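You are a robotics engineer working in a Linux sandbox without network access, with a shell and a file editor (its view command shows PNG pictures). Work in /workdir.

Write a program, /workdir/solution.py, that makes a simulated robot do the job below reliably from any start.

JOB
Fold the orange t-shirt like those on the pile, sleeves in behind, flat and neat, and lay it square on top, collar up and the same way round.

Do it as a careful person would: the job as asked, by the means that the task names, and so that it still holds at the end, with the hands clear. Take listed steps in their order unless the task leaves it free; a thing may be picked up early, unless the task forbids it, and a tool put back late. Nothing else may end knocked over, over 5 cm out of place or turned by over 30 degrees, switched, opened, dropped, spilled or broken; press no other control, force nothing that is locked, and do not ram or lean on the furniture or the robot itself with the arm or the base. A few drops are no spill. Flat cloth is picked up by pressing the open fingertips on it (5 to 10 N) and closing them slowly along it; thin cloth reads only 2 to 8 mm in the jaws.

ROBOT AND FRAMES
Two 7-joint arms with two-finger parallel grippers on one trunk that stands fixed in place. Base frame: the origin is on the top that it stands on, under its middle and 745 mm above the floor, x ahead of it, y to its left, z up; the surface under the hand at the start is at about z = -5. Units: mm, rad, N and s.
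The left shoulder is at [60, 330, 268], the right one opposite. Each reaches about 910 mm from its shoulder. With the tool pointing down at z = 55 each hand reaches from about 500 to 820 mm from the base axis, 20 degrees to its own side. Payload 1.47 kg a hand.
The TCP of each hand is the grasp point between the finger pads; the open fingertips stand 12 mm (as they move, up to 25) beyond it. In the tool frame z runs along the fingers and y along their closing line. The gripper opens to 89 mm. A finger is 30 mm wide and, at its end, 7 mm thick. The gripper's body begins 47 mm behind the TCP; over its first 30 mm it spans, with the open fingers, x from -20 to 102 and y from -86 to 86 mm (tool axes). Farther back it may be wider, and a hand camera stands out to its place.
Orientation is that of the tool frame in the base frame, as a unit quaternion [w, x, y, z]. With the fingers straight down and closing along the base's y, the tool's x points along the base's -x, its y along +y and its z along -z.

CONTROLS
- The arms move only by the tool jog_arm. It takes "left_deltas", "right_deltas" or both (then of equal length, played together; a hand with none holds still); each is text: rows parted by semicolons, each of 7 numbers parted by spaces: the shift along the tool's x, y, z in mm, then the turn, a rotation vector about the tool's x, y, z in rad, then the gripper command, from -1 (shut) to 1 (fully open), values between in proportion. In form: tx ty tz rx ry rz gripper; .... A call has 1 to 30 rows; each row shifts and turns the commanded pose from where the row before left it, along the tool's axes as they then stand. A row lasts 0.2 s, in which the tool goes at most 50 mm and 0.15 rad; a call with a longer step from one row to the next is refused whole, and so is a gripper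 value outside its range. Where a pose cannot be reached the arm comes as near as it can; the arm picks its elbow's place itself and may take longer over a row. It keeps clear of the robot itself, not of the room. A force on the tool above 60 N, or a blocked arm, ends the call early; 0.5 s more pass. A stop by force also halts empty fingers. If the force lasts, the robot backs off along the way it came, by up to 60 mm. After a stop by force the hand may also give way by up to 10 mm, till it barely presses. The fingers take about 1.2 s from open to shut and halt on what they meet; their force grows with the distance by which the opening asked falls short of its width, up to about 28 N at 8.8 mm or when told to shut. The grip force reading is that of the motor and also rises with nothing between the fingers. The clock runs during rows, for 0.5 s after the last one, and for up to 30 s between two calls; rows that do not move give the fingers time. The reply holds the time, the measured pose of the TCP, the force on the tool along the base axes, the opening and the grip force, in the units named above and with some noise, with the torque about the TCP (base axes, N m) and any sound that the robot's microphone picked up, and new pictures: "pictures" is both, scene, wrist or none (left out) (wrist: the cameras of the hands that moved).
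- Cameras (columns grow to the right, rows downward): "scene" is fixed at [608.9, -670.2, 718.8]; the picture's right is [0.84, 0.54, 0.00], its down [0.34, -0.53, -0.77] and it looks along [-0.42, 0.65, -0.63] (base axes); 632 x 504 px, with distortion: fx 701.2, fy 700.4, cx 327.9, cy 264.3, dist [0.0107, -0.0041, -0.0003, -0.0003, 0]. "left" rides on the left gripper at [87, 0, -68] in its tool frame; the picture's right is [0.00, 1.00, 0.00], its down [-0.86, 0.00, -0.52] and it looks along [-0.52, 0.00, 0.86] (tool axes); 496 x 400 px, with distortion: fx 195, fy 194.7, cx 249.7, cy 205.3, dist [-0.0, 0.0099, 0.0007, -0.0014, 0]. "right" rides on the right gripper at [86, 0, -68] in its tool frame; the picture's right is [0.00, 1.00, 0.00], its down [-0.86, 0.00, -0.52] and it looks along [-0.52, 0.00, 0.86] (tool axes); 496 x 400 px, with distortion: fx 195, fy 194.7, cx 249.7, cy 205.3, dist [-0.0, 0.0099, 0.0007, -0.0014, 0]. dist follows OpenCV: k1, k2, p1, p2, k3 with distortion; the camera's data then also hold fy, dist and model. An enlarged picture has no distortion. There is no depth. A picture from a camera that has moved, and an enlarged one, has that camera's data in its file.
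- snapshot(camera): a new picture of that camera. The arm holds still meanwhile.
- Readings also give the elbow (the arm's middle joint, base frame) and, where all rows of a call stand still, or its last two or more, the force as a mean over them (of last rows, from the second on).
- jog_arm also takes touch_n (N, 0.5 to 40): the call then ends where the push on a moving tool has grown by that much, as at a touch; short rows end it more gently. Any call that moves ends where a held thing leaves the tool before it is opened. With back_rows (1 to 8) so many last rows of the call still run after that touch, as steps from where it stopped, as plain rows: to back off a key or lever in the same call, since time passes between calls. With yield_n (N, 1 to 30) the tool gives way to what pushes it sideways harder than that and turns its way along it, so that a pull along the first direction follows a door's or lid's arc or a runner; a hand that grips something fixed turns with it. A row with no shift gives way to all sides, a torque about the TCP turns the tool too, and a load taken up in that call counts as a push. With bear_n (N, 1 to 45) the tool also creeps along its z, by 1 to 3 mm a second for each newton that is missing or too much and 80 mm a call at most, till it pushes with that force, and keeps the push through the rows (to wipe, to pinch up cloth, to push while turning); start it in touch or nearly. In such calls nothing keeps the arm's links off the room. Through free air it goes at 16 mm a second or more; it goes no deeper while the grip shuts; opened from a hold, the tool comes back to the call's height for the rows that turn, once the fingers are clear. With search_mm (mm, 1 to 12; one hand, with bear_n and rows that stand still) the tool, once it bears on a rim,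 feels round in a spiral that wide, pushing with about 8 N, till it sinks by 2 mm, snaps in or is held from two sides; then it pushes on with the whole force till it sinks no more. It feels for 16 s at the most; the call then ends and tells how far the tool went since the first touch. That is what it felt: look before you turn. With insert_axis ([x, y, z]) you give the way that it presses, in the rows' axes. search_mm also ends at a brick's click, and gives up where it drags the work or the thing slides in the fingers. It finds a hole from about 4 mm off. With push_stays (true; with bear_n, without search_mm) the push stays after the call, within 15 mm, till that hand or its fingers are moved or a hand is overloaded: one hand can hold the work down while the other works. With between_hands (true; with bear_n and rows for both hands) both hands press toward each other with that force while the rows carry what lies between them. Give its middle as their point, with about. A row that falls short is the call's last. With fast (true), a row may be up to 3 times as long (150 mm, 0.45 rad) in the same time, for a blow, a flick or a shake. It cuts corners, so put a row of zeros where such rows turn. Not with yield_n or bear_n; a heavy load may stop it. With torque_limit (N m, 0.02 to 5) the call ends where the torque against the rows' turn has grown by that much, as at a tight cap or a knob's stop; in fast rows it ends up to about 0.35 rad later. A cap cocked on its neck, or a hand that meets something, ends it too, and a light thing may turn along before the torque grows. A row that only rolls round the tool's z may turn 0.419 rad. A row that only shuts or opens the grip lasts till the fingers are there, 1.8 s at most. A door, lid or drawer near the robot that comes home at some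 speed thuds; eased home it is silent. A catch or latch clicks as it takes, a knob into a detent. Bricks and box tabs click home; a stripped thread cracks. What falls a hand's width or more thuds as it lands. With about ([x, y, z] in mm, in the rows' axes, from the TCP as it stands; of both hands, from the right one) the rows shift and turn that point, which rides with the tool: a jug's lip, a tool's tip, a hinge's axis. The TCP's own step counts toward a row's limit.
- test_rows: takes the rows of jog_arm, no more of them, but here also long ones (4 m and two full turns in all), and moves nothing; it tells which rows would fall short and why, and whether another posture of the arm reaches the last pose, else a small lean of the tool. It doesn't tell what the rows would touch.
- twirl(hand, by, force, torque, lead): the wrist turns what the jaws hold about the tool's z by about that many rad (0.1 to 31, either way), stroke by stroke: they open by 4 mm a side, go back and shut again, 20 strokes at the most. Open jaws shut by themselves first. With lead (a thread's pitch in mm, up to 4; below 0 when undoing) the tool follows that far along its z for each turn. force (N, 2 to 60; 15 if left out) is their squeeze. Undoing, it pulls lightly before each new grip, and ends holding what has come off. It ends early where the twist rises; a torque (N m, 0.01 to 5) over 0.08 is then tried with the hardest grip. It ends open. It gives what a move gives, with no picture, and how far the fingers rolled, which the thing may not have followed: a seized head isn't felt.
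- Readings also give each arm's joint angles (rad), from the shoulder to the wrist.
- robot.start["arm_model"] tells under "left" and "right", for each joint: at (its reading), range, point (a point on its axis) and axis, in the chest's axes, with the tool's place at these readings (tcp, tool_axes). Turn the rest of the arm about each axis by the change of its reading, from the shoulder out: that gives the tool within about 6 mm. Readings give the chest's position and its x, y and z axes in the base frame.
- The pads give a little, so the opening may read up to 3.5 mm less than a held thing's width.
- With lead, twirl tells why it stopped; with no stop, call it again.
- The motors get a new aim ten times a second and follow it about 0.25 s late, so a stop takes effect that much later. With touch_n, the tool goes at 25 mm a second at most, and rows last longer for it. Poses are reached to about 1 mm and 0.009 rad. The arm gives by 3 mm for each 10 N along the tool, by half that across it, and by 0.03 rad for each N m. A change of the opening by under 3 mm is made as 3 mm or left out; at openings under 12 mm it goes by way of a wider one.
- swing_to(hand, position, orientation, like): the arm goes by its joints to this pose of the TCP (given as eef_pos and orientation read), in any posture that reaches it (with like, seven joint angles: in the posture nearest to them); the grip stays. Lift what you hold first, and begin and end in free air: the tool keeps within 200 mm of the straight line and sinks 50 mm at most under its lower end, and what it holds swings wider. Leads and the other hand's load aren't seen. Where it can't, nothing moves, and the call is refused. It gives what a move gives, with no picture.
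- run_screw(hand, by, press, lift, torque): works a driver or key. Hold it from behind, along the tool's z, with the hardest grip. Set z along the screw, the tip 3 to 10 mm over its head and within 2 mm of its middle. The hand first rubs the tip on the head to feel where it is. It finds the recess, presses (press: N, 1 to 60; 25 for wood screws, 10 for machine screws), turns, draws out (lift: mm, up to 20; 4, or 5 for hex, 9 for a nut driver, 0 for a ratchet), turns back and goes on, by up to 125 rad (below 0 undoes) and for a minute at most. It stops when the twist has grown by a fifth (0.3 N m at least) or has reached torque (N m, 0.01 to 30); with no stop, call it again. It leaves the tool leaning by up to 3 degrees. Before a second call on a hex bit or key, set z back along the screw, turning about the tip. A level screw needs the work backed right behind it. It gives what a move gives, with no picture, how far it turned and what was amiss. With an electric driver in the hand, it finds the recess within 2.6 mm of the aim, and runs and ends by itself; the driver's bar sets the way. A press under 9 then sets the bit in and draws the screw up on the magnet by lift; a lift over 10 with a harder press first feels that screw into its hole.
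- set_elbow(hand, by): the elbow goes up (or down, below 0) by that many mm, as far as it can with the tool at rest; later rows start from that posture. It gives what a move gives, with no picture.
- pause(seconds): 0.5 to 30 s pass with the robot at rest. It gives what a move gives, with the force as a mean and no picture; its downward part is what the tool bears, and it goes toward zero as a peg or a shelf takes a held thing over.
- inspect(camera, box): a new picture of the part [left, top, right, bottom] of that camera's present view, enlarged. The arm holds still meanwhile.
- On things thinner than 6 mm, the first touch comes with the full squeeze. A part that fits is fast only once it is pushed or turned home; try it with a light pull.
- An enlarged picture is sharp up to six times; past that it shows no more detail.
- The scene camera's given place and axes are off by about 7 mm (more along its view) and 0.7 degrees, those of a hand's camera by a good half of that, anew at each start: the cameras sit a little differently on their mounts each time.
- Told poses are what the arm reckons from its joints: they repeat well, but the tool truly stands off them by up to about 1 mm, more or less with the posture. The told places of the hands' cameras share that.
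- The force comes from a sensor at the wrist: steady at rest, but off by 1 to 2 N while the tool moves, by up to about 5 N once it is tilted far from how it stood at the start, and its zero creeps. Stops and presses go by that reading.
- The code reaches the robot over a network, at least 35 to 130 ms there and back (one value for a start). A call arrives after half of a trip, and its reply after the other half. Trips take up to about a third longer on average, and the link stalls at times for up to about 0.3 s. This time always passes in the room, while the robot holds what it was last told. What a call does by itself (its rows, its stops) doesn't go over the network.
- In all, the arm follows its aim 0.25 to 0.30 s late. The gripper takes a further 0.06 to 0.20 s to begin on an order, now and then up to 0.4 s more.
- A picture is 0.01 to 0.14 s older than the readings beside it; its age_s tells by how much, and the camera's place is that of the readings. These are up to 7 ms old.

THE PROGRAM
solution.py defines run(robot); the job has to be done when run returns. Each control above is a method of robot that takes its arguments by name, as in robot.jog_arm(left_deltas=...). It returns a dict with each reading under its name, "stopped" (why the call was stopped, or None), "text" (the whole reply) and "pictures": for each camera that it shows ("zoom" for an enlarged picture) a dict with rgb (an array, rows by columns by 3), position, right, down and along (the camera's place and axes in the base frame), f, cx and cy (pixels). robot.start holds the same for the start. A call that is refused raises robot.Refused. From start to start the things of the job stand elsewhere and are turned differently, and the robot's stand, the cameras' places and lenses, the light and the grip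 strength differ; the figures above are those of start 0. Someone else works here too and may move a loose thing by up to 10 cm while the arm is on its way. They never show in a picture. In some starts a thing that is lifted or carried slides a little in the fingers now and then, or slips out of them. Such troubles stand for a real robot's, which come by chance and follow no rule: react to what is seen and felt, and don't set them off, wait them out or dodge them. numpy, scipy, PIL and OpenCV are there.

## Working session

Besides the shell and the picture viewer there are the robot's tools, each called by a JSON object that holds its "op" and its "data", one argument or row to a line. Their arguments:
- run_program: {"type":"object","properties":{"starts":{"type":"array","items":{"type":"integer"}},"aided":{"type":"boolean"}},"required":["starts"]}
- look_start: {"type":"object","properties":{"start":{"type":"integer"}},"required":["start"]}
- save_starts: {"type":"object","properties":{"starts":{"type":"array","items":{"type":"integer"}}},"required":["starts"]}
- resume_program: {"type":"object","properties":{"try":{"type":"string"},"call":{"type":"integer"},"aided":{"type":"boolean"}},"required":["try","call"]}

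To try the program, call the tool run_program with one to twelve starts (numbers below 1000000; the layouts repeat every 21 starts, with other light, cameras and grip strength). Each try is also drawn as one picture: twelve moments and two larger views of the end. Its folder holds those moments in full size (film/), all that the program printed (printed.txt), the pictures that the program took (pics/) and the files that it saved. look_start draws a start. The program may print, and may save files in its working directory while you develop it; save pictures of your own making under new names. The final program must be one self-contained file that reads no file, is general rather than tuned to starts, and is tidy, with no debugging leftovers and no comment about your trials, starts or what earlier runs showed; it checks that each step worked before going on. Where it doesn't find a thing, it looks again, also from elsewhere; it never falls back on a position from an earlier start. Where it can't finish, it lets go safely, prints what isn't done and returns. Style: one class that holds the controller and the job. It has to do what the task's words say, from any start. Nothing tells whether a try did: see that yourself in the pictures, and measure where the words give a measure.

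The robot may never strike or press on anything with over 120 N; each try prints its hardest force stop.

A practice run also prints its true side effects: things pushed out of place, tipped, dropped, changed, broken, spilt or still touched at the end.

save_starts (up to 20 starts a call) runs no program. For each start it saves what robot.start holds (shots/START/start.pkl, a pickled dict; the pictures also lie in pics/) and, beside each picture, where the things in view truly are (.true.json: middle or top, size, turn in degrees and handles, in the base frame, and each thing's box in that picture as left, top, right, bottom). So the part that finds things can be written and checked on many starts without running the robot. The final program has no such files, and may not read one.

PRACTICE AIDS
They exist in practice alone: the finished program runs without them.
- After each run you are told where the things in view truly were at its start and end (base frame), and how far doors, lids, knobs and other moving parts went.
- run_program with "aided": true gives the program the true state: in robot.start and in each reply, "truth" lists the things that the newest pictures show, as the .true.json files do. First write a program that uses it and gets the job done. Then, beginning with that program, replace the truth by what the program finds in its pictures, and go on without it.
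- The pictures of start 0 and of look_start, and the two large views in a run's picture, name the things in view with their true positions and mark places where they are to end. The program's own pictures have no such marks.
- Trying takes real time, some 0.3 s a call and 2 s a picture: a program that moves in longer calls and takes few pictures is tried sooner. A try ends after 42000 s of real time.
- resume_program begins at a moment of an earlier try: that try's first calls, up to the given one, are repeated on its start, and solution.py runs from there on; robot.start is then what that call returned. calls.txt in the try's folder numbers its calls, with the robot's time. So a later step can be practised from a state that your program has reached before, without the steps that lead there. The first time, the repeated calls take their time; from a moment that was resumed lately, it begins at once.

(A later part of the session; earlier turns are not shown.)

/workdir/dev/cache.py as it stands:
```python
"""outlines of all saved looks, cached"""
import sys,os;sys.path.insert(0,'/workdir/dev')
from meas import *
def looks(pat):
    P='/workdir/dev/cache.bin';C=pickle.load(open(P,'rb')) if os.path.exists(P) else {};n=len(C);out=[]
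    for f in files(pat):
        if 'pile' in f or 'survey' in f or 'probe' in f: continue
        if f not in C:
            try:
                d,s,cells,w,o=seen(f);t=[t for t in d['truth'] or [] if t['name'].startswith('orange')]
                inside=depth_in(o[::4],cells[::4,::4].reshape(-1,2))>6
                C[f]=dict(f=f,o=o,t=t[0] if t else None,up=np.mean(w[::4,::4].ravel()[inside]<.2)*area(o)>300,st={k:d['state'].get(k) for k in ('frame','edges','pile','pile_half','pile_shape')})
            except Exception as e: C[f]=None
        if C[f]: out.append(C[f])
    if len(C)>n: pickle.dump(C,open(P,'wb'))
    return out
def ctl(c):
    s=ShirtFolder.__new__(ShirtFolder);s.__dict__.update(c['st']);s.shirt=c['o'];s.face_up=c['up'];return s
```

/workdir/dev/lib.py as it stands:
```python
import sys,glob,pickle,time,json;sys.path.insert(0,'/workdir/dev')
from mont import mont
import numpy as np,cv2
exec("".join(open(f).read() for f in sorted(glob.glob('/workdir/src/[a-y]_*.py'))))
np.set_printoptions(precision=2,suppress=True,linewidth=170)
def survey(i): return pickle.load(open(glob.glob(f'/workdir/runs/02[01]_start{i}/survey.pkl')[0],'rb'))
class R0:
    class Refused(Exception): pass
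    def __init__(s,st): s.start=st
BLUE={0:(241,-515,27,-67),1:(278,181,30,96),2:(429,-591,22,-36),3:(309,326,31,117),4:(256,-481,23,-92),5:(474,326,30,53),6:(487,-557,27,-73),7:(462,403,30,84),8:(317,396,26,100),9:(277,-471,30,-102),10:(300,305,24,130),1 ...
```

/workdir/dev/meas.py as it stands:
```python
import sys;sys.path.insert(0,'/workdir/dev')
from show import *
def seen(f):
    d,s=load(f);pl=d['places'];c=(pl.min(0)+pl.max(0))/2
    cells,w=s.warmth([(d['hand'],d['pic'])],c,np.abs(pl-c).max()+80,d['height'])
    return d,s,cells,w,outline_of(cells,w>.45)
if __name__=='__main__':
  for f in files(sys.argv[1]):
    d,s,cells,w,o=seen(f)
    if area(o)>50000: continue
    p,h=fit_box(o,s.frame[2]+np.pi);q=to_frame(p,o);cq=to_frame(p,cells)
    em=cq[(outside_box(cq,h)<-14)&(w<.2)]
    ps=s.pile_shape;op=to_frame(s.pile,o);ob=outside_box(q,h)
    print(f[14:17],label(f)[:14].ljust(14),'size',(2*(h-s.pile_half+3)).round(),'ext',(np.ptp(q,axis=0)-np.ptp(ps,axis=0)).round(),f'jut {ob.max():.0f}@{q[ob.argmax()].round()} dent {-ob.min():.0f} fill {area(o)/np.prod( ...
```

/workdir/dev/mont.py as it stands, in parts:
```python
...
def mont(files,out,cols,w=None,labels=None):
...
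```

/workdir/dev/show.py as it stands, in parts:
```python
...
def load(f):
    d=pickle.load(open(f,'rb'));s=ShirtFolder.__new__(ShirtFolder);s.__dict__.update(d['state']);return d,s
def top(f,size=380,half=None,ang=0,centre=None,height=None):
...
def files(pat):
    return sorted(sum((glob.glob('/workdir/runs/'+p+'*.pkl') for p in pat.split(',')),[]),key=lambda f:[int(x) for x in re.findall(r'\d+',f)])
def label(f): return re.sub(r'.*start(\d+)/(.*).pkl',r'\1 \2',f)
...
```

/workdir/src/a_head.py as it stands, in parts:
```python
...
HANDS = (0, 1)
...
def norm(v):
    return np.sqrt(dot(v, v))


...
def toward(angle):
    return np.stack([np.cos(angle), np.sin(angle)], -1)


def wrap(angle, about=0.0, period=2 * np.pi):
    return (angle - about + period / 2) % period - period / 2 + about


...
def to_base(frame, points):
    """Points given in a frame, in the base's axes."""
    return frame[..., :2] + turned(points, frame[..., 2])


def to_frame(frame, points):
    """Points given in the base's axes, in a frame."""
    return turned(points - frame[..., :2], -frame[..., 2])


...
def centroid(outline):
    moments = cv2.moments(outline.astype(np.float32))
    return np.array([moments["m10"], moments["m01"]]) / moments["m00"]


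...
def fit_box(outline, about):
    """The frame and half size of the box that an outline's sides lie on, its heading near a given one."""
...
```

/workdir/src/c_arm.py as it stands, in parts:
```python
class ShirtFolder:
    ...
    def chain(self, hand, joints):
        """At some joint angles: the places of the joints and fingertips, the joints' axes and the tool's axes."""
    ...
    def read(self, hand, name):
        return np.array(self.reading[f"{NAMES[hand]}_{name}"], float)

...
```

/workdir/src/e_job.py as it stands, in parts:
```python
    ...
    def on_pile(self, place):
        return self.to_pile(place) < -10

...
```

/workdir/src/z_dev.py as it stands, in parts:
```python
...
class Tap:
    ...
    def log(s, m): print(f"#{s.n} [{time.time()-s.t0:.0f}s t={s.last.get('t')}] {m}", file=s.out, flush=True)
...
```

View /workdir/dev/m.png

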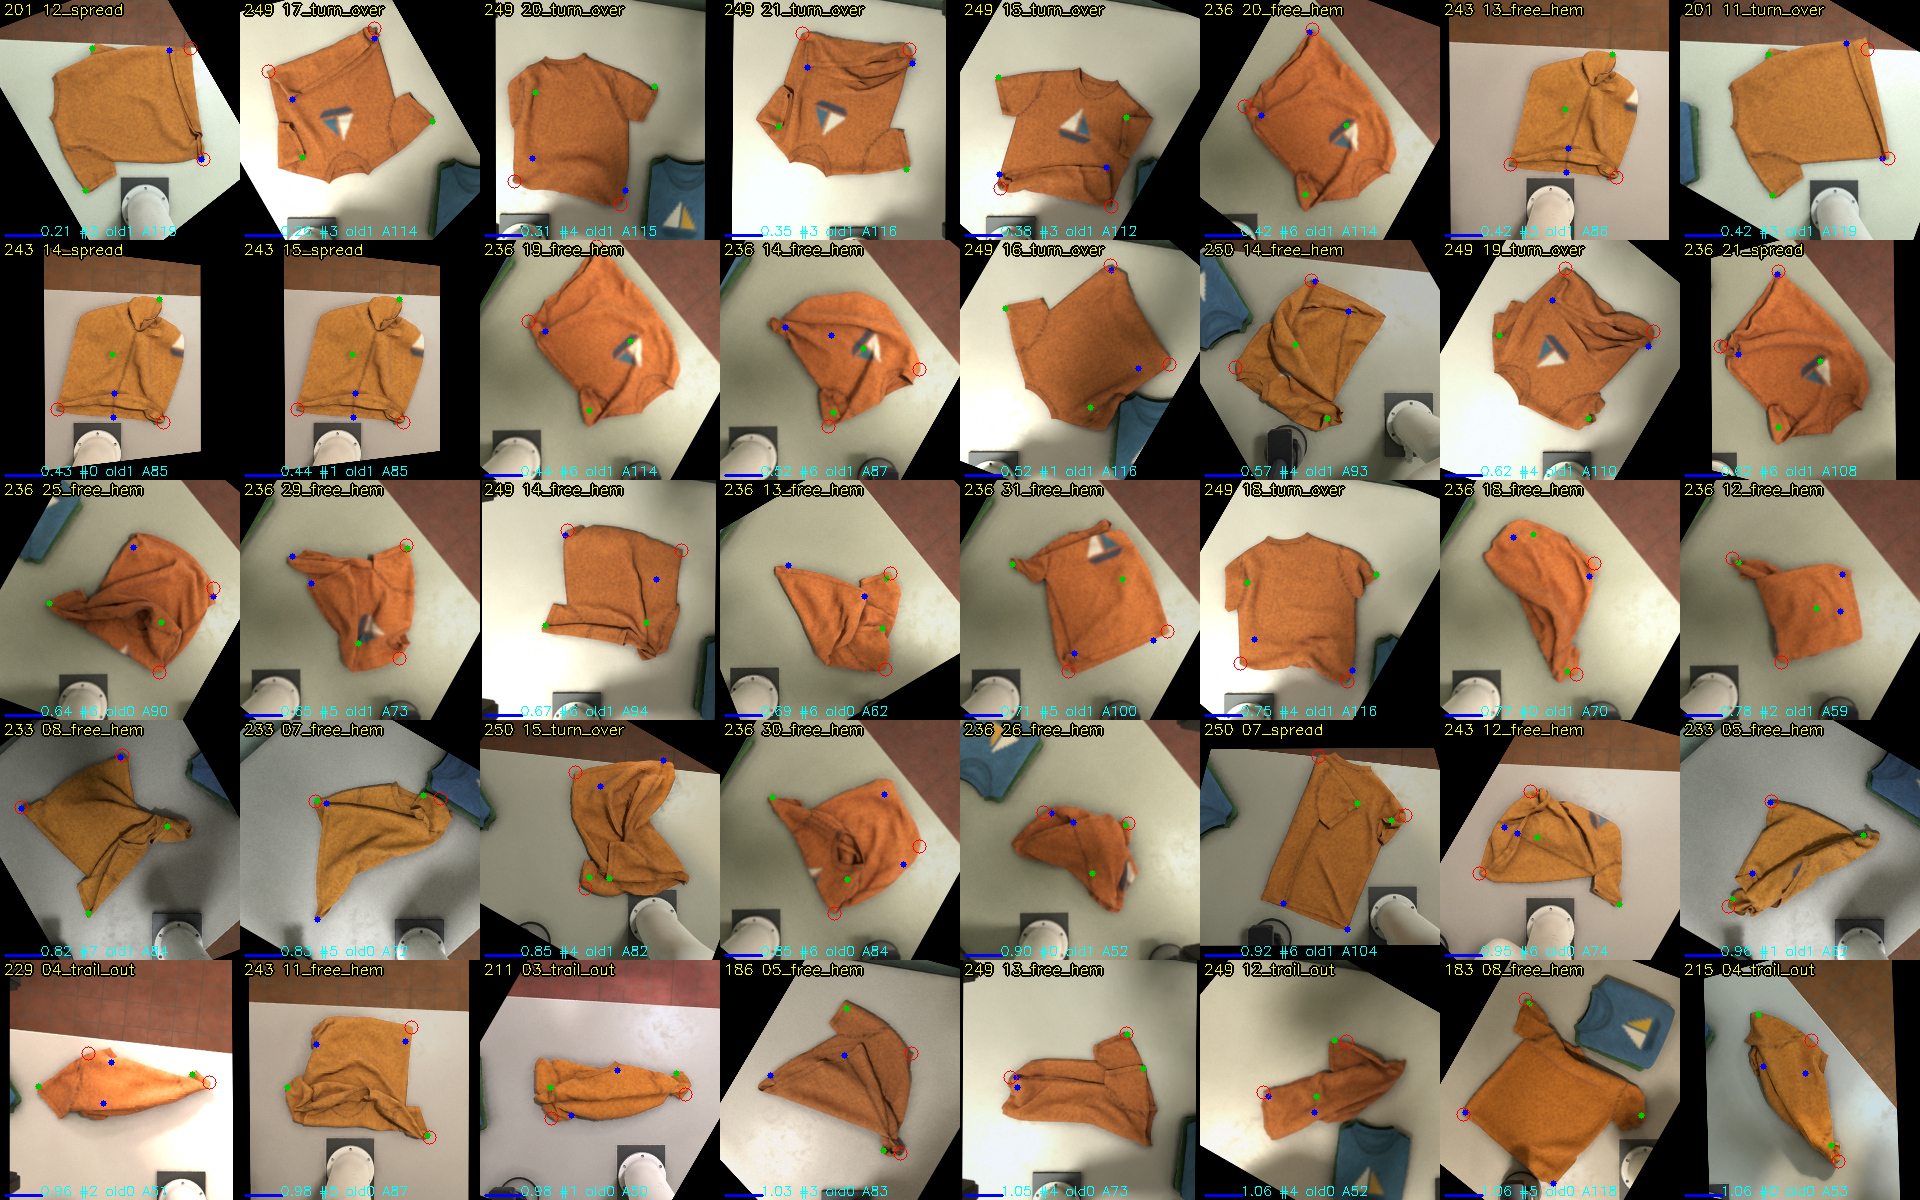

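```bash
cd /workdir && grep -E "TROUBLE|SITE fold|SLID|PACKET" runs/077_start233/log.txt | cut -c1-200; grep -A22 "LOOK 14" runs/077_start233/log.txt | cut -c1-250; for n in 232 234 237 241 245 246 247; do echo $n; grep -A200 -m1 PACKET runs/077_start$n/log.txt | grep -E "PACKET|HOLD|SLID" | cut -c1-190; done
```

```text
#18 [459s t=None] SITE folding_site cost=204 [ 444.55 -283.83    2.09] 117s
#18 [459s t=None] SLIDE [ 425.88 -594.01    0.96] to [ 512.18 -471.32    0.96]
#24 [501s t=None] SLID [-6.08 -5.81  0.01]
#24 [601s t=None] SITE folding_site cost=171 [ 410.07 -342.07    1.91] 100s
#81 [2505s t=None] SITE folding_site cost=166 [ 449.35 -311.73    2.06] 33s
#94 [2897s t=None] SITE folding_site cost=184 [ 420.   -330.      1.96] 26s
#144 [4204s t=None] PACKET [ 90. 212.] -2.07 over [ 8. -4.] jut 9 lack 14 edges [103. 254.  83. 175.]
#168 [4819s t=None] PACKET [-8.  6.] -0.16 over [  7. -11.] jut 9 lack 21 edges [ -8.  13. -14.   2.]
#168 [4827s t=None] TROUBLE shift: the arms have no room for the next step
#180 [5082s t=None] PACKET [-8.  7.] -0.15 over [  9. -11.] jut 9 lack 18 edges [ -7.  14. -15.   3.]
#180 [5082s t=None] SLIDE [ 524.1  -480.86    1.01] to [ 425.88 -594.01    0.96]
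#186 [5131s t=None] SLID [  7.27 -15.19   0.1 ]
#186 [5131s t=None] SLIDE [ 433.16 -609.2     1.05] to [ 425.88 -594.01    0.96]
#186 [5131s t=None] SLID [  7.27 -15.19   0.1 ]
#146 [4208s t=None] LOOK 14_see_pile z=-9.7 own=[[430, -338, 2], [394, -359, 0], [441, -293, 11], [400, -251, 3]] neck=[431, -371, -3] open=0.26 top=34.0
#146 [4214s t=None] HOLD room=8 cost=27 0:[447.0, -264.0] yaw=-1.1 tilt=0.43,0.41 j3=-0.3 1:[327.0, -324.0] yaw=-1.1 tilt=0.38,0.42 j3=0.7
#147 [4219s t=588.6]   move<settle<approach<reach_for<reach_for  276 -6 520 o=24.0 F=0 0 -0 q=0.9 -0.1 0.1 1.2 0.0 2.0 1.5 | 441 -515 485 o=64.1 F=-1 0 -0 q=-0.5 -0.1 0.0 1.4 0.1 1.7 -1.0
#148 [4222s t=591.9]   swing<swing<approach<reach_for<reach_for  276 -6 520 o=24.0 F=0 0 -0 q=0.9 -0.1 0.1 1.2 0.0 2.0 1.5 | 323 -329 114 o=64.1 F=-1 -0 -0 q=-0.8 -0.9 0.7 3.0 1.0 1.0 0.3
#149 [4225s t=595.0]   swing<swing<approach<reach_for<reach_for  455 -257 113 o=24.0 F=-0 0 -1 q=1.0 1.0 -0.3 0.9 0.7 1.3 -0.5 | 324 -329 114 o=64.1 F=-1 -0 -0 q=-0.8 -0.9 0.7 3.0 1.0 1.0 0.3
#150 [4226s t=596.4]   move<settle<approach<reach_for<reach_for  454 -257 112 o=64.1 F=-0 1 -1 q=1.0 1.0 -0.3 0.9 0.7 1.3 -0.5 | 324 -329 114 o=64.1 F=-1 -0 -0 q=-0.8 -0.9 0.7 3.0 1.0 1.0 0.3
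#151 [4294s t=601.3]   move<shift  439 -266 24 o=10.8 F=-1 1 5 q=1.0 1.2 -0.2 0.9 0.7 1.2 -0.5 | 339 -321 23 o=9.6 F=-0 -0 5 q=-0.7 -0.2 0.9 3.0 1.3 0.3 0.0
#152 [4472s t=607.9]   move<shift  467 -435 74 o=9.1 F=1 -2 -0 q=1.4 1.5 -0.6 0.7 1.0 0.1 1.7 | 567 -515 83 o=8.4 F=-3 1 1 q=-0.7 0.8 0.5 1.4 -0.3 1.5 -1.2
#153 [4518s t=609.5]   move<shift  465 -426 68 o=32.4 F=0 -0 -0 q=1.4 1.4 -0.7 0.8 0.9 0.2 1.7 | 580 -511 68 o=32.4 F=-1 -0 1 q=-0.7 0.9 0.5 1.3 -0.3 1.5 -1.2
#154 [4536s t=610.6]   shift<stack  465 -426 68 o=32.4 F=0 -0 -0 q=1.4 1.4 -0.7 0.8 0.9 0.2 1.7 | 580 -511 68 o=32.4 F=-1 -0 1 q=-0.7 0.9 0.5 1.3 -0.3 1.5 -1.2
#155 [4562s t=612.4]   move<shift  436 -409 131 o=32.4 F=0 -0 -0 q=1.5 1.2 -0.8 0.8 0.8 0.7 1.8 | 612 -534 130 o=32.4 F=-1 -0 0 q=-0.6 1.0 0.5 0.9 -0.3 1.7 -1.2
#156 [4565s t=615.2]   swing<swing<approach<look<look  436 -409 131 o=32.4 F=0 -0 -0 q=1.5 1.2 -0.8 0.8 0.8 0.7 1.8 | 474 -559 485 o=32.4 F=-1 -0 0 q=-0.5 0.2 0.0 1.1 -0.0 1.9 -1.6
#157 [4566s t=616.5]   swing<swing<approach<look<look  436 -402 426 o=32.4 F=0 -0 -0 q=1.4 0.8 -0.7 0.9 0.8 0.7 1.8 | 474 -559 485 o=32.4 F=-1 -0 0 q=-0.5 0.2 0.0 1.1 -0.0 1.9 -1.6
#158 [4567s t=618.1]   move<settle<approach<look<look  436 -402 425 o=32.4 F=0 -0 -1 q=1.4 0.8 -0.7 0.9 0.8 0.7 1.8 | 474 -559 485 o=88.8 F=-1 -0 0 q=-0.5 0.2 0.0 1.1 -0.0 1.9 -1.6
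#159 [4568s t=None] LOOK 15_see_packet z=-9.7 own=[[543, -433, 43], [574, -440, 41], [498, -434, 55], [477, -492, 53]] neck=[562, -405, 37] open=0.22 top=79.0
#159 [4568s t=None] HOLD room=31 cost=0 1:[505.0, -385.0] yaw=1.0 tilt=0.00,0.00 j3=0.0
#160 [4569s t=620.2]   move<settle<approach<reach_for<reach_for  436 -402 425 o=32.4 F=-0 -0 -1 q=1.4 0.8 -0.7 0.9 0.8 0.7 1.8 | 474 -559 485 o=24.7 F=-1 -0 0 q=-0.5 0.2 0.0 1.1 -0.0 1.9 -1.6
#161 [4573s t=624.1]   swing<swing<approach<reach_for<reach_for  276 -7 520 o=32.4 F=0 0 -0 q=1.0 -0.0 -0.0 1.2 -0.0 2.0 1.6 | 474 -559 485 o=24.7 F=-1 -0 0 q=-0.5 0.2 0.0 1.1 -0.0 1.9 -1.6
#162 [4575s t=626.3]   swing<swing<approach<reach_for<reach_for  276 -7 520 o=32.4 F=0 0 -0 q=1.0 -0.0 -0.0 1.2 -0.0 2.0 1.6 | 505 -385 115 o=24.7 F=-1 -0 0 q=-0.1 0.1 0.0 2.3 -0.0 0.8 -1.1
#163 [4681s t=632.9]   move<pat  276 -7 520 o=32.4 F=0 0 -0 q=1.0 -0.0 -0.0 1.2 -0.0 2.0 1.6 | 429 -529 81 o=24.7 F=-1 -0 0 q=-0.3 0.1 -0.2 2.4 0.0 0.6 -1.5
#164 [4779s t=639.6]   move<pat  276 -7 520 o=32.4 F=0 0 -0 q=1.0 -0.0 -0.0 1.2 -0.0 2.0 1.6 | 562 -546 98 o=24.7 F=-0 -0 0 q=-0.3 0.4 -0.1 1.9 0.1 0.8 -1.5
#165 [4813s t=644.0]   move<pat  276 -7 520 o=32.4 F=0 0 -0 q=1.0 -0.0 -0.0 1.2 -0.0 2.0 1.6 | 617 -455 116 o=24.7 F=-1 0 0 q=-0.1 0.5 -0.1 1.8 0.1 0.9 -1.3
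#166 [4816s t=646.8]   swing<swing<approach<look<look  276 -7 520 o=32.4 F=0 0 -0 q=1.0 -0.0 -0.0 1.2 -0.0 2.0 1.6 | 480 -557 486 o=24.7 F=-0 -0 0 q=-0.5 0.2 -0.0 1.1 0.0 1.9 -1.5
232
#95 [2499s t=None] PACKET [ -7. 513.] 1.60 over [ 9. -1.] jut 8 lack 14 edges [-28. 542.  12. 491.]
#98 [2568s t=None] HOLD room=35 cost=0 1:[333.0, -241.0] yaw=0.1 tilt=0.42,0.42 j3=0.0
#108 [2739s t=None] PACKET [-45. 455.] 1.27 over [7. 0.] jut 8 lack 13 edges [-49. 482. -48. 418.]
#108 [2746s t=None] HOLD room=16 cost=37 1:[443.0, -292.0] yaw=1.4 tilt=0.41,0.41 j3=-0.0 0:[306.0, -266.0] yaw=-1.8 tilt=0.35,0.26 j3=-0.0
#119 [3279s t=None] HOLD room=31 cost=0 1:[217.0, 106.0] yaw=0.1 tilt=0.00,0.00 j3=0.0
#129 [3527s t=None] PACKET [-4. -2.] 0.01 over [10. -0.] jut 9 lack 13 edges [ 3. -2. -8. -1.]
#129 [3527s t=None] SLIDE [281.67 179.81   3.25] to [281.84 178.47   3.25]
#129 [3527s t=None] SLID [-0.17  1.34 -0.  ]
234
#99 [2294s t=None] PACKET [202. 450.] 1.18 over [-2. -2.] jut 4 lack 10 edges [197. 474. 193. 413.]
#102 [2383s t=None] HOLD room=32 cost=0 1:[308.0, -29.0] yaw=0.1 tilt=0.42,0.42 j3=0.0
#113 [2540s t=None] PACKET [134. 280.] 1.17 over [-3. -3.] jut 5 lack 11 edges [133. 304. 127. 244.]
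#113 [2556s t=None] HOLD room=6 cost=65 0:[363.0, 61.0] yaw=-1.5 tilt=0.46,0.56 j3=0.2 1:[231.0, 49.0] yaw=1.7 tilt=0.39,0.14 j3=0.6
#128 [2964s t=None] HOLD room=8 cost=15 0:[240.0, 296.0] yaw=0.5 tilt=0.07,0.07 j3=0.8
#136 [3266s t=None] PACKET [-0. -7.] -0.02 over [2. 2.] jut 9 lack 13 edges [ 3. -7.  1. -8.]
#136 [3266s t=None] SLIDE [276.11 387.28   3.59] to [310.95 328.51   3.62]
#136 [3266s t=None] HOLD room=24 cost=2 0:[214.0, 516.0] yaw=2.0 tilt=0.40,0.40 j3=0.4
#142 [3308s t=None] SLID [-1.02 14.7   0.08]
#142 [3308s t=None] SLIDE [309.93 343.22   3.71] to [310.95 328.51   3.62]
#142 [3308s t=None] SLID [-1.02 14.7   0.08]
237
#95 [2510s t=None] PACKET [ -7. 277.] -1.55 over [7. 1.] jut 6 lack 7 edges [-31. 299.  11. 249.]
#97 [2525s t=None] HOLD room=3 cost=46 0:[426.0, -244.0] yaw=-1.2 tilt=0.42,0.41 j3=-0.2 1:[303.0, -294.0] yaw=-1.2 tilt=0.30,0.24 j3=0.5
#109 [2897s t=None] HOLD room=31 cost=0 1:[506.0, -431.0] yaw=0.4 tilt=0.00,0.00 j3=0.0
#118 [3166s t=None] PACKET [-1.  0.] -0.04 over [10.  7.] jut 9 lack 15 edges [ 5.  2. -4. -8.]
#118 [3166s t=None] SLIDE [ 4.6210e+02 -5.1859e+02  3.6000e-01] to [ 4.8414e+02 -5.5648e+02  3.1000e-01]
#118 [3166s t=None] HOLD room=23 cost=0 1:[412.0, -386.0] yaw=-1.2 tilt=0.38,0.38 j3=0.0
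#124 [3206s t=None] SLID [-2.67 -4.25 -0.  ]
#124 [3206s t=None] SLIDE [ 4.8147e+02 -5.6073e+02  3.1000e-01] to [ 4.8414e+02 -5.5648e+02  3.1000e-01]
#124 [3206s t=None] SLID [-2.67 -4.25 -0.  ]
241
#88 [2207s t=None] PACKET [336. 466.] 1.16 over [5. 2.] jut 3 lack 13 edges [338. 502. 323. 428.]
#91 [2296s t=None] HOLD room=35 cost=0 1:[383.0, -177.0] yaw=0.4 tilt=0.42,0.42 j3=0.0
#101 [2447s t=None] PACKET [213. 333.] 0.86 over [ 2. -1.] jut 5 lack 10 edges [227. 363. 187. 290.]
#101 [2455s t=None] HOLD room=12 cost=44 0:[473.0, -83.0] yaw=-1.5 tilt=0.45,0.51 j3=-0.3 1:[338.0, -99.0] yaw=1.7 tilt=0.39,0.16 j3=-0.1
#114 [2813s t=None] HOLD room=18 cost=2 1:[301.0, 205.0] yaw=0.8 tilt=0.03,0.03 j3=0.1
#124 [3018s t=None] PACKET [-4. -6.] -0.03 over [14.  2.] jut 7 lack 9 edges [  3.  -2. -10.  -8.]
#124 [3018s t=None] SLIDE [301.08 302.84   3.97] to [300.81 302.95   3.98]
#124 [3018s t=None] SLID [ 0.27 -0.11 -0.  ]
245
#97 [2352s t=None] PACKET [ -1. 238.] -1.74 over [4. 9.] jut 7 lack 11 edges [ -5. 265.   8. 208.]
#99 [2358s t=None] HOLD room=20 cost=2 1:[310.0, 302.0] yaw=1.2 tilt=0.42,0.43 j3=-0.0 0:[440.0, 248.0] yaw=-2.0 tilt=0.42,0.40 j3=-0.1
#114 [2724s t=None] HOLD room=31 cost=0 0:[341.0, 450.0] yaw=-0.2 tilt=0.00,0.00 j3=0.0
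#122 [2943s t=None] PACKET [0. 1.] -0.02 over [ 6. 10.] jut 9 lack 14 edges [ 5.  5. -1. -5.]
#122 [2943s t=None] SLIDE [425.92 497.26   2.91] to [395.98 402.53   2.89]
#122 [2943s t=None] HOLD room=24 cost=2 0:[459.0, 636.0] yaw=-1.8 tilt=0.29,0.29 j3=0.0
#128 [2992s t=None] SLID [7.3  4.25 0.05]
#128 [2992s t=None] SLIDE [403.28 406.78   2.94] to [395.98 402.53   2.89]
#128 [2992s t=None] SLID [7.3  4.25 0.05]
246
#102 [2284s t=None] PACKET [331. -19.] -1.73 over [6. 1.] jut 4 lack 11 edges [323.  11. 342. -48.]
#104 [2339s t=None] SLIDE [ 395.1  -476.8     1.21] to [ 412.58 -429.96    1.21]
#104 [2339s t=None] HOLD room=27 cost=0 1:[339.0, -627.0] yaw=-1.9 tilt=0.38,0.38 j3=0.0
#110 [2370s t=None] SLID [-4.28 -4.23  0.01]
#110 [2374s t=None] HOLD room=18 cost=15 0:[573.0, -121.0] yaw=-0.5 tilt=0.38,0.21 j3=0.0 1:[505.0, -240.0] yaw=-0.5 tilt=0.38,0.32 j3=-0.3
#122 [2705s t=None] HOLD room=31 cost=0 1:[372.0, -342.0] yaw=1.2 tilt=0.00,0.00 j3=0.0
#131 [2932s t=None] PACKET [-5.  3.] -0.04 over [7. 6.] jut 6 lack 5 edges [ 1.  6. -8. -2.]
#131 [2932s t=None] SLIDE [ 408.45 -432.91    1.21] to [ 395.1  -476.8     1.21]
#131 [2932s t=None] HOLD room=27 cost=0 0:[464.0, -283.0] yaw=-1.9 tilt=0.38,0.38 j3=0.0
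#137 [2962s t=None] SLID [  3.5  -11.08   0.07]
#137 [2962s t=None] SLIDE [ 398.6  -487.88    1.28] to [ 442.38 -273.03    1.17]
#137 [2962s t=None] HOLD room=28 cost=0 1:[353.0, -642.0] yaw=-1.9 tilt=0.38,0.38 j3=0.0
#144 [3034s t=None] SLID [ 0.65 -9.69 -0.01]
#144 [3034s t=None] SLIDE [ 443.03 -282.72    1.16] to [ 442.38 -273.03    1.17]
#144 [3034s t=None] SLID [ 0.65 -9.69 -0.01]
247
#94 [2402s t=None] PACKET [ 91. 674.] 1.39 over [-3.  0.] jut 2 lack 14 edges [ 80. 700.  93. 649.]
#97 [2416s t=None] HOLD room=8 cost=24 0:[378.0, 121.0] yaw=-1.9 tilt=0.42,0.39 j3=-0.2 1:[510.0, 77.0] yaw=1.2 tilt=0.36,0.27 j3=-0.5
#110 [2838s t=None] HOLD room=20 cost=5 1:[338.0, -513.0] yaw=-0.1 tilt=0.01,0.01 j3=-1.3
#118 [3091s t=None] PACKET [-4. -1.] 0.05 over [9. 3.] jut 8 lack 7 edges [ 4.  2. -7. -3.]
#118 [3091s t=None] SLIDE [ 2.5715e+02 -5.6810e+02 -1.4000e-01] to [ 5.9600e+01 -5.7034e+02 -2.2000e-01]
#118 [3091s t=None] HOLD room=26 cost=0 1:[417.0, -590.0] yaw=-0.1 tilt=0.38,0.38 j3=0.0
#124 [3174s t=None] SLID [-1.91  3.77  0.03]
#124 [3174s t=None] SLIDE [ 5.7690e+01 -5.6657e+02 -1.9000e-01] to [ 5.9600e+01 -5.7034e+02 -2.2000e-01]
#124 [3174s t=None] SLID [-1.91  3.77  0.03]
```

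View /workdir/runs/077_start233/film.png

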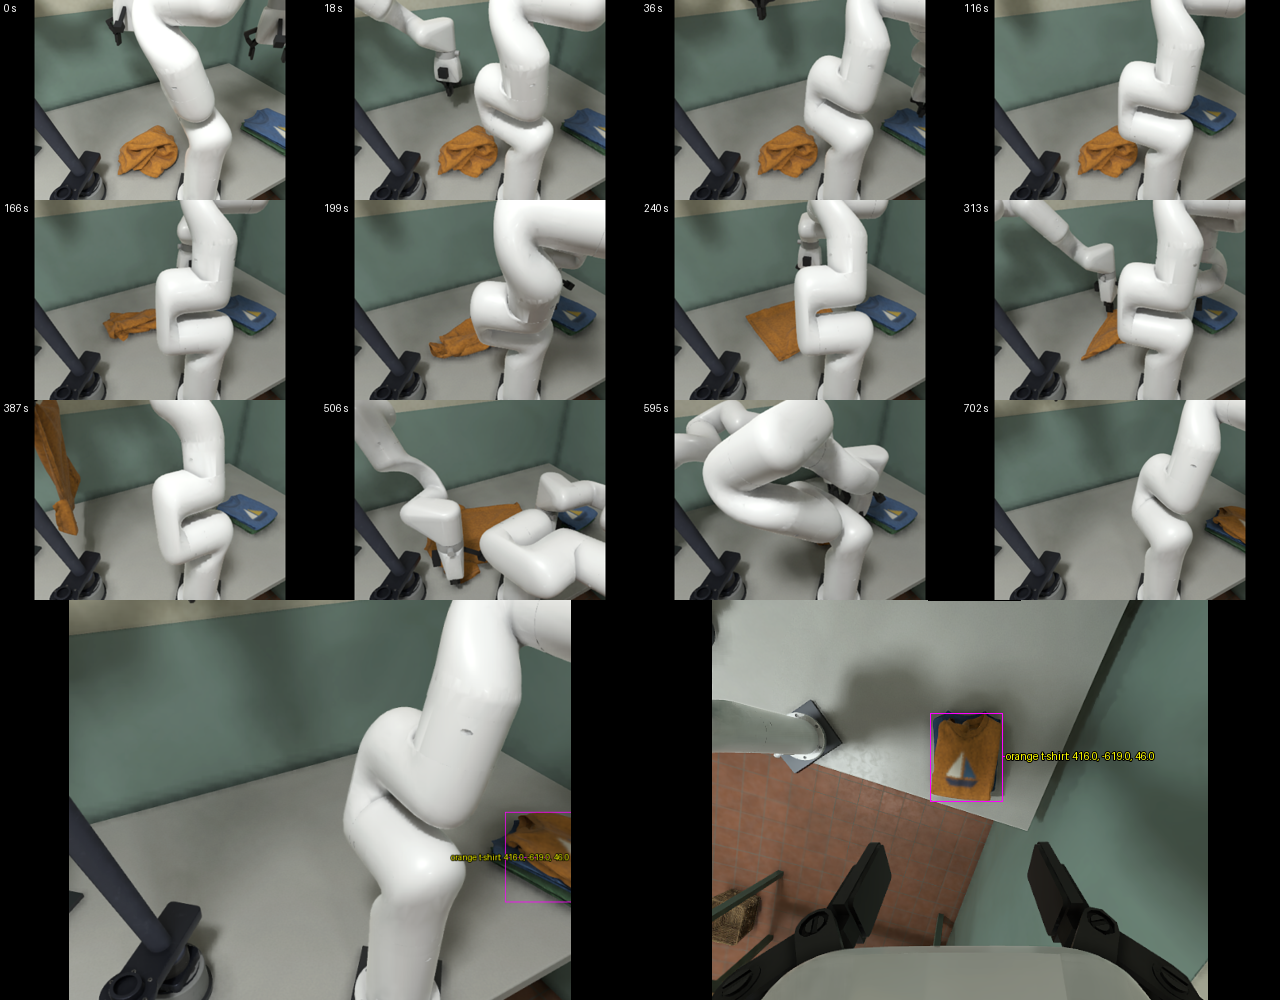

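```bash
cd /workdir && python3 - <<'E'
import sys;sys.path.insert(0,'/workdir/dev')
from show import *
ims=[];L=[]
for pat in ('077_start233/02','077_start233/13','077_start233/14','077_start233/15','069_start212/*pile','069_start212/*packet'):
  for f in files(pat)[-2:]:
    d,s=load(f);print(label(f),s.pile.round(2),[(t['name'][:5],t.get('middle'),t.get('turn_deg',t.get('turn'))) for t in d['truth'] if not t['name'].startswith('orange')])
    im,px,d,s=top(f,400,200,s.pile[2],s.pile[:2],35)
    cv2.polylines(im,[px(to_base(s.pile,s.pile_shape))],True,(0,255,255),1);ims.append(im);L.append(label(f))
print(d['truth'])
mont(ims,'/workdir/dev/m.png',4,labels=L)
E
```

```text
233 02_see_pile [ 512.18 -471.32    0.96] []
233 13_fold [ 506.1  -477.13    0.97] []
233 14_see_pile [ 506.1  -477.13    0.97] []
233 15_see_packet [ 517.16 -483.81    0.97] [('folde', None, None), ('folde', None, None)]
212 10_see_pile [ 500.07 -473.65    1.06] []
212 12_slide_pile [ 429.82 -600.1     0.97] []
212 11_see_packet [ 500.98 -474.26    1.06] [('folde', None, None), ('folde', None, None)]
[{'name': 'orange t-shirt', 'centre': [490.0, -481.0, 51.0], 'corners': [[373.0, -489.0, 48.0], [508.0, -602.0, 48.0], [613.0, -436.0, 46.0], [462.0, -370.0, 49.0]], 'top_z': 76.0, 'own_corners': [[506.0, -416.0, 36.0], [558.0, -438.0, 34.0], [459.0, -438.0, 56.0], [508.0, -451.0, 59.0]], 'lies_open': 0.23, 'neck': [550.0, -412.0, 34.0]}, {'name': 'folded blue t-shirt', 'centre': [505.0, -472.0, 22.0], 'size': [189.0, 229.0, 21.0], 'yaw': -29.0, 'tilt': 0, 'foot_top_z': [12.0, 33.0]}, {'name': 'folded green t-shirt', 'centre': [498.0, -468.0, 1.0], 'size': [189.0, 229.0, 21.0], 'yaw': -32.0, 'tilt': 0, 'foot_top_z': [-11.0, 14.0]}]
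```

View /workdir/dev/m.png

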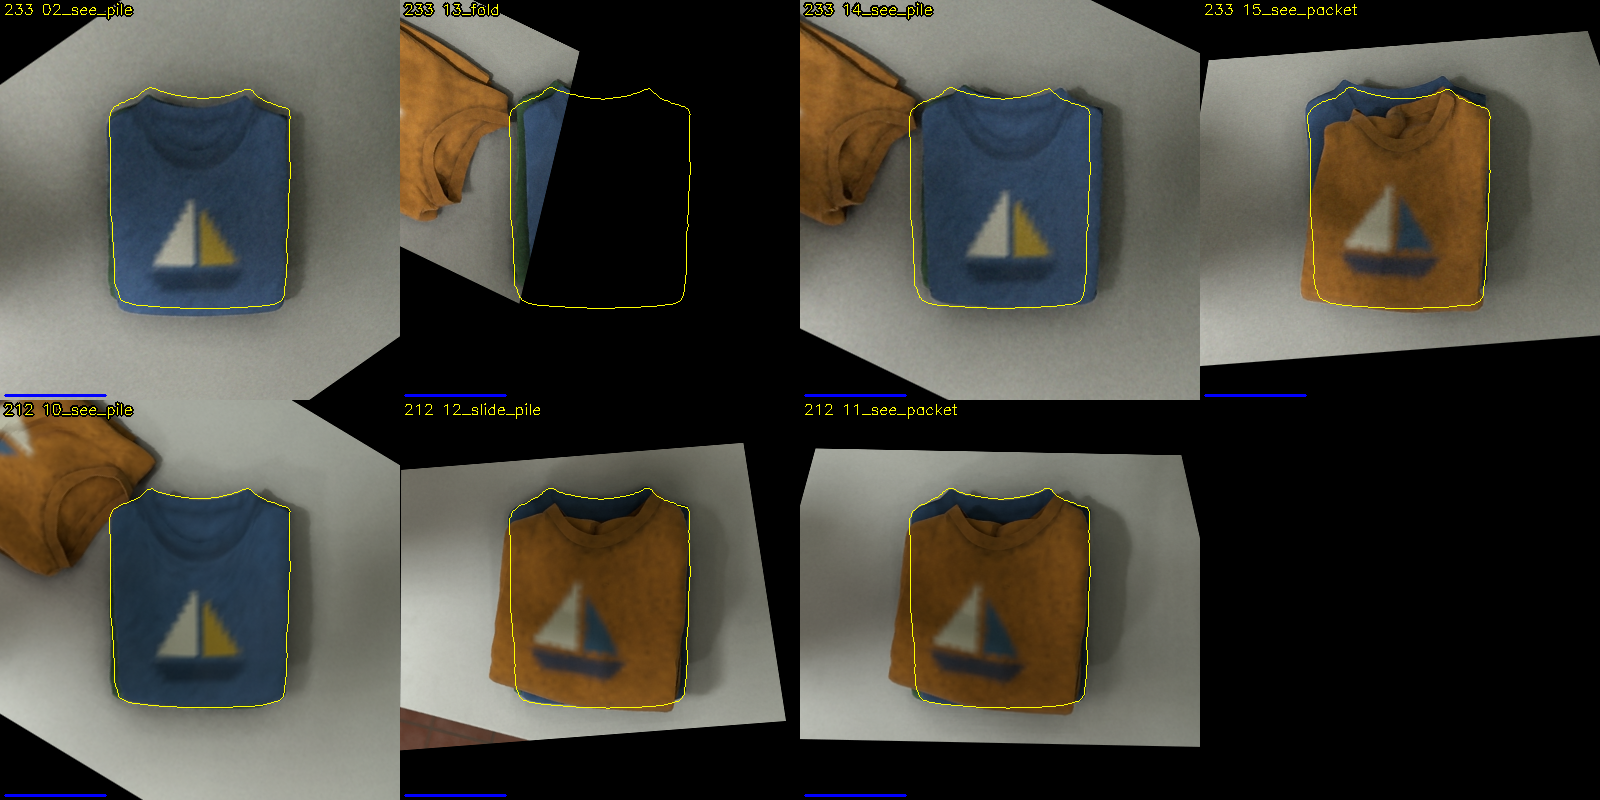

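```bash
cd /workdir && cat > /tmp/t.py <<'E'
import sys;sys.path.insert(0,'/workdir/dev')
from cache import *
L=looks(sys.argv[1]);prev=None
for c in L:
    if 'see_packet' in c['f'] and prev and prev['f'].split('/')[3]==c['f'].split('/')[3]:
        s=ctl(c)
        if s.on_pile(centroid(c['o'])) and not s.on_pile(centroid(prev['o'])):
            d,s=load(c['f']);log=open(c['f'].rsplit('/',1)[0]+'/log.txt').read().split('LOOK '+c['f'].rsplit('/',1)[1][:-4])[0].rsplit('HOLD',1)[1]
            ls=[l for l in log.split('\n') if 'move<shift' in l]
            p0,_=fit_box(prev['o'],prev['st']['frame'][2]+np.pi);p1,_=fit_box(c['o'],s.pile[2])
            held=[l for l in ls if max(map(float,re.findall(r'o=([\d.]+)',l)))<18]
            out=[]
            for l,fr in ((held[0],p0),(held[-1],s.pile)):
                Q=[np.array(x.split(),float) for x in re.findall(r'q=((?:-?[\d.]+ ?){7})',l)]
                P=[np.array(x.split(),float) for x in re.findall(r'(-?\d+ -?\d+ -?\d+) o=',l)]
                Z=[s.chain(h,Q[h])[2][:,2] for h in HANDS];T=to_frame(fr,np.array([(p+25*z)[:2] for p,z in zip(P,Z)]));k=np.argsort(-T[:,1])
                out.append(f"pitch {np.array([Z[h][:2]@toward(fr[2]) for h in k]).round(1)} x {T[k,0].round()}")
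            n0,n1=(to_frame(p,np.array(x['t']['neck'][:2])).round() for p,x in((p0,prev),(p1,c)))
            print(c['f'][14:17],label(c['f'])[:3],f"turn {wrap(s.pile[2]-p0[2]):5.1f} dist {norm(p0[:2]-s.pile[:2]):.0f} twist {p1[2]-s.pile[2]:5.2f}",*out,n0,n1,sep=' | ')
    prev=c
E
python3 /tmp/t.py '069*/,077*/'
```

```text
069 | 211 | turn  -1.6 dist 538 twist  0.01 | pitch [0.  0.1] x [12. 12.] | pitch [0.3 0.2] x [-8. -7.] | [111.  -0.] | [104.  12.]
069 | 212 | turn   2.3 dist 235 twist -0.10 | pitch [ 0.2 -0. ] x [16. 13.] | pitch [-0.3  0. ] x [6. 1.] | [105.  -2.] | [ 84. -12.]
069 | 213 | turn   2.1 dist 329 twist  0.00 | pitch [0. 0.] x [12. 11.] | pitch [-0.1 -0. ] x [2. 3.] | [102.  -2.] | [92. -5.]
069 | 215 | turn   1.4 dist 235 twist -0.02 | pitch [0. 0.] x [13. 13.] | pitch [-0.4  0.4] x [ 84. -41.] | [112.  10.] | [108.  11.]
069 | 216 | turn   1.0 dist 326 twist  0.00 | pitch [-0.1  0. ] x [12. 13.] | pitch [-0.4  0.4] x [210. 125.] | [109.   3.] | [98.  0.]
069 | 217 | turn   1.9 dist 329 twist -0.00 | pitch [0. 0.] x [14. 13.] | pitch [-0. -0.] x [13.  8.] | [111.   4.] | [107.   7.]
069 | 222 | turn  -1.5 dist 298 twist -0.05 | pitch [-0. -0.] x [13. 12.] | pitch [ 0.4 -0.5] x [-106.   -1.] | [109.   0.] | [106.  -1.]
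069 | 224 | turn   1.7 dist 243 twist  0.01 | pitch [0.1 0. ] x [15. 14.] | pitch [ 0.3 -0.4] x [-75.  31.] | [111.  16.] | [98. 18.]
069 | 225 | turn   1.7 dist 293 twist  0.03 | pitch [-0.  -0.1] x [13. 11.] | pitch [ 0.4 -0.4] x [239. 338.] | [106.   1.] | [98.  4.]
069 | 226 | turn  -1.2 dist 816 twist  0.01 | pitch [-0.  -0.1] x [12. 11.] | pitch [-0.2  0. ] x [141. 159.] | [115.  11.] | [106.  12.]
069 | 228 | turn   0.8 dist 301 twist -0.01 | pitch [ 0. -0.] x [13. 12.] | pitch [-0.3  0.3] x [338. 251.] | [109.  10.] | [108.  13.]
069 | 229 | turn   1.0 dist 371 twist  0.03 | pitch [0. 0.] x [12. 12.] | pitch [-0.3  0.3] x [234. 148.] | [108. -12.] | [105.  -8.]
077 | 232 | turn  -1.3 dist 457 twist  0.01 | pitch [ 0. -0.] x [13. 11.] | pitch [ 0.3 -0.3] x [-93.   7.] | [102.   1.] | [101.   7.]
077 | 233 | turn   2.1 dist 242 twist -0.08 | pitch [ 0.  -0.1] x [11. 12.] | pitch [-0.3 -0.1] x [ 4. -0.] | [100.   5.] | [91. 13.]
077 | 234 | turn  -1.2 dist 310 twist -0.03 | pitch [-0. -0.] x [13. 12.] | pitch [ 0.5 -0.4] x [ 96. 182.] | [108.  -0.] | [92.  8.]
077 | 237 | turn   1.6 dist 278 twist -0.06 | pitch [ 0. -0.] x [14. 13.] | pitch [-0.4  0.2] x [ 40. -53.] | [109.  -3.] | [85. -1.]
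077 | 241 | turn  -0.9 dist 396 twist -0.03 | pitch [-0.  0.] x [13. 13.] | pitch [ 0.3 -0.3] x [179. 259.] | [107.  10.] | [107.  14.]
077 | 245 | turn   1.7 dist 239 twist -0.01 | pitch [ 0. -0.] x [13. 11.] | pitch [ 0.4 -0.3] x [-57.  48.] | [101.  10.] | [95. 11.]
077 | 246 | turn   1.7 dist 287 twist -0.04 | pitch [-0.1 -0.1] x [12. 11.] | pitch [ 0.4 -0.4] x [234. 331.] | [111.   8.] | [97.  2.]
077 | 247 | turn  -1.4 dist 680 twist  0.06 | pitch [0.1 0. ] x [12. 13.] | pitch [0.1 0. ] x [10. 19.] | [109.  17.] | [98. 22.]
```

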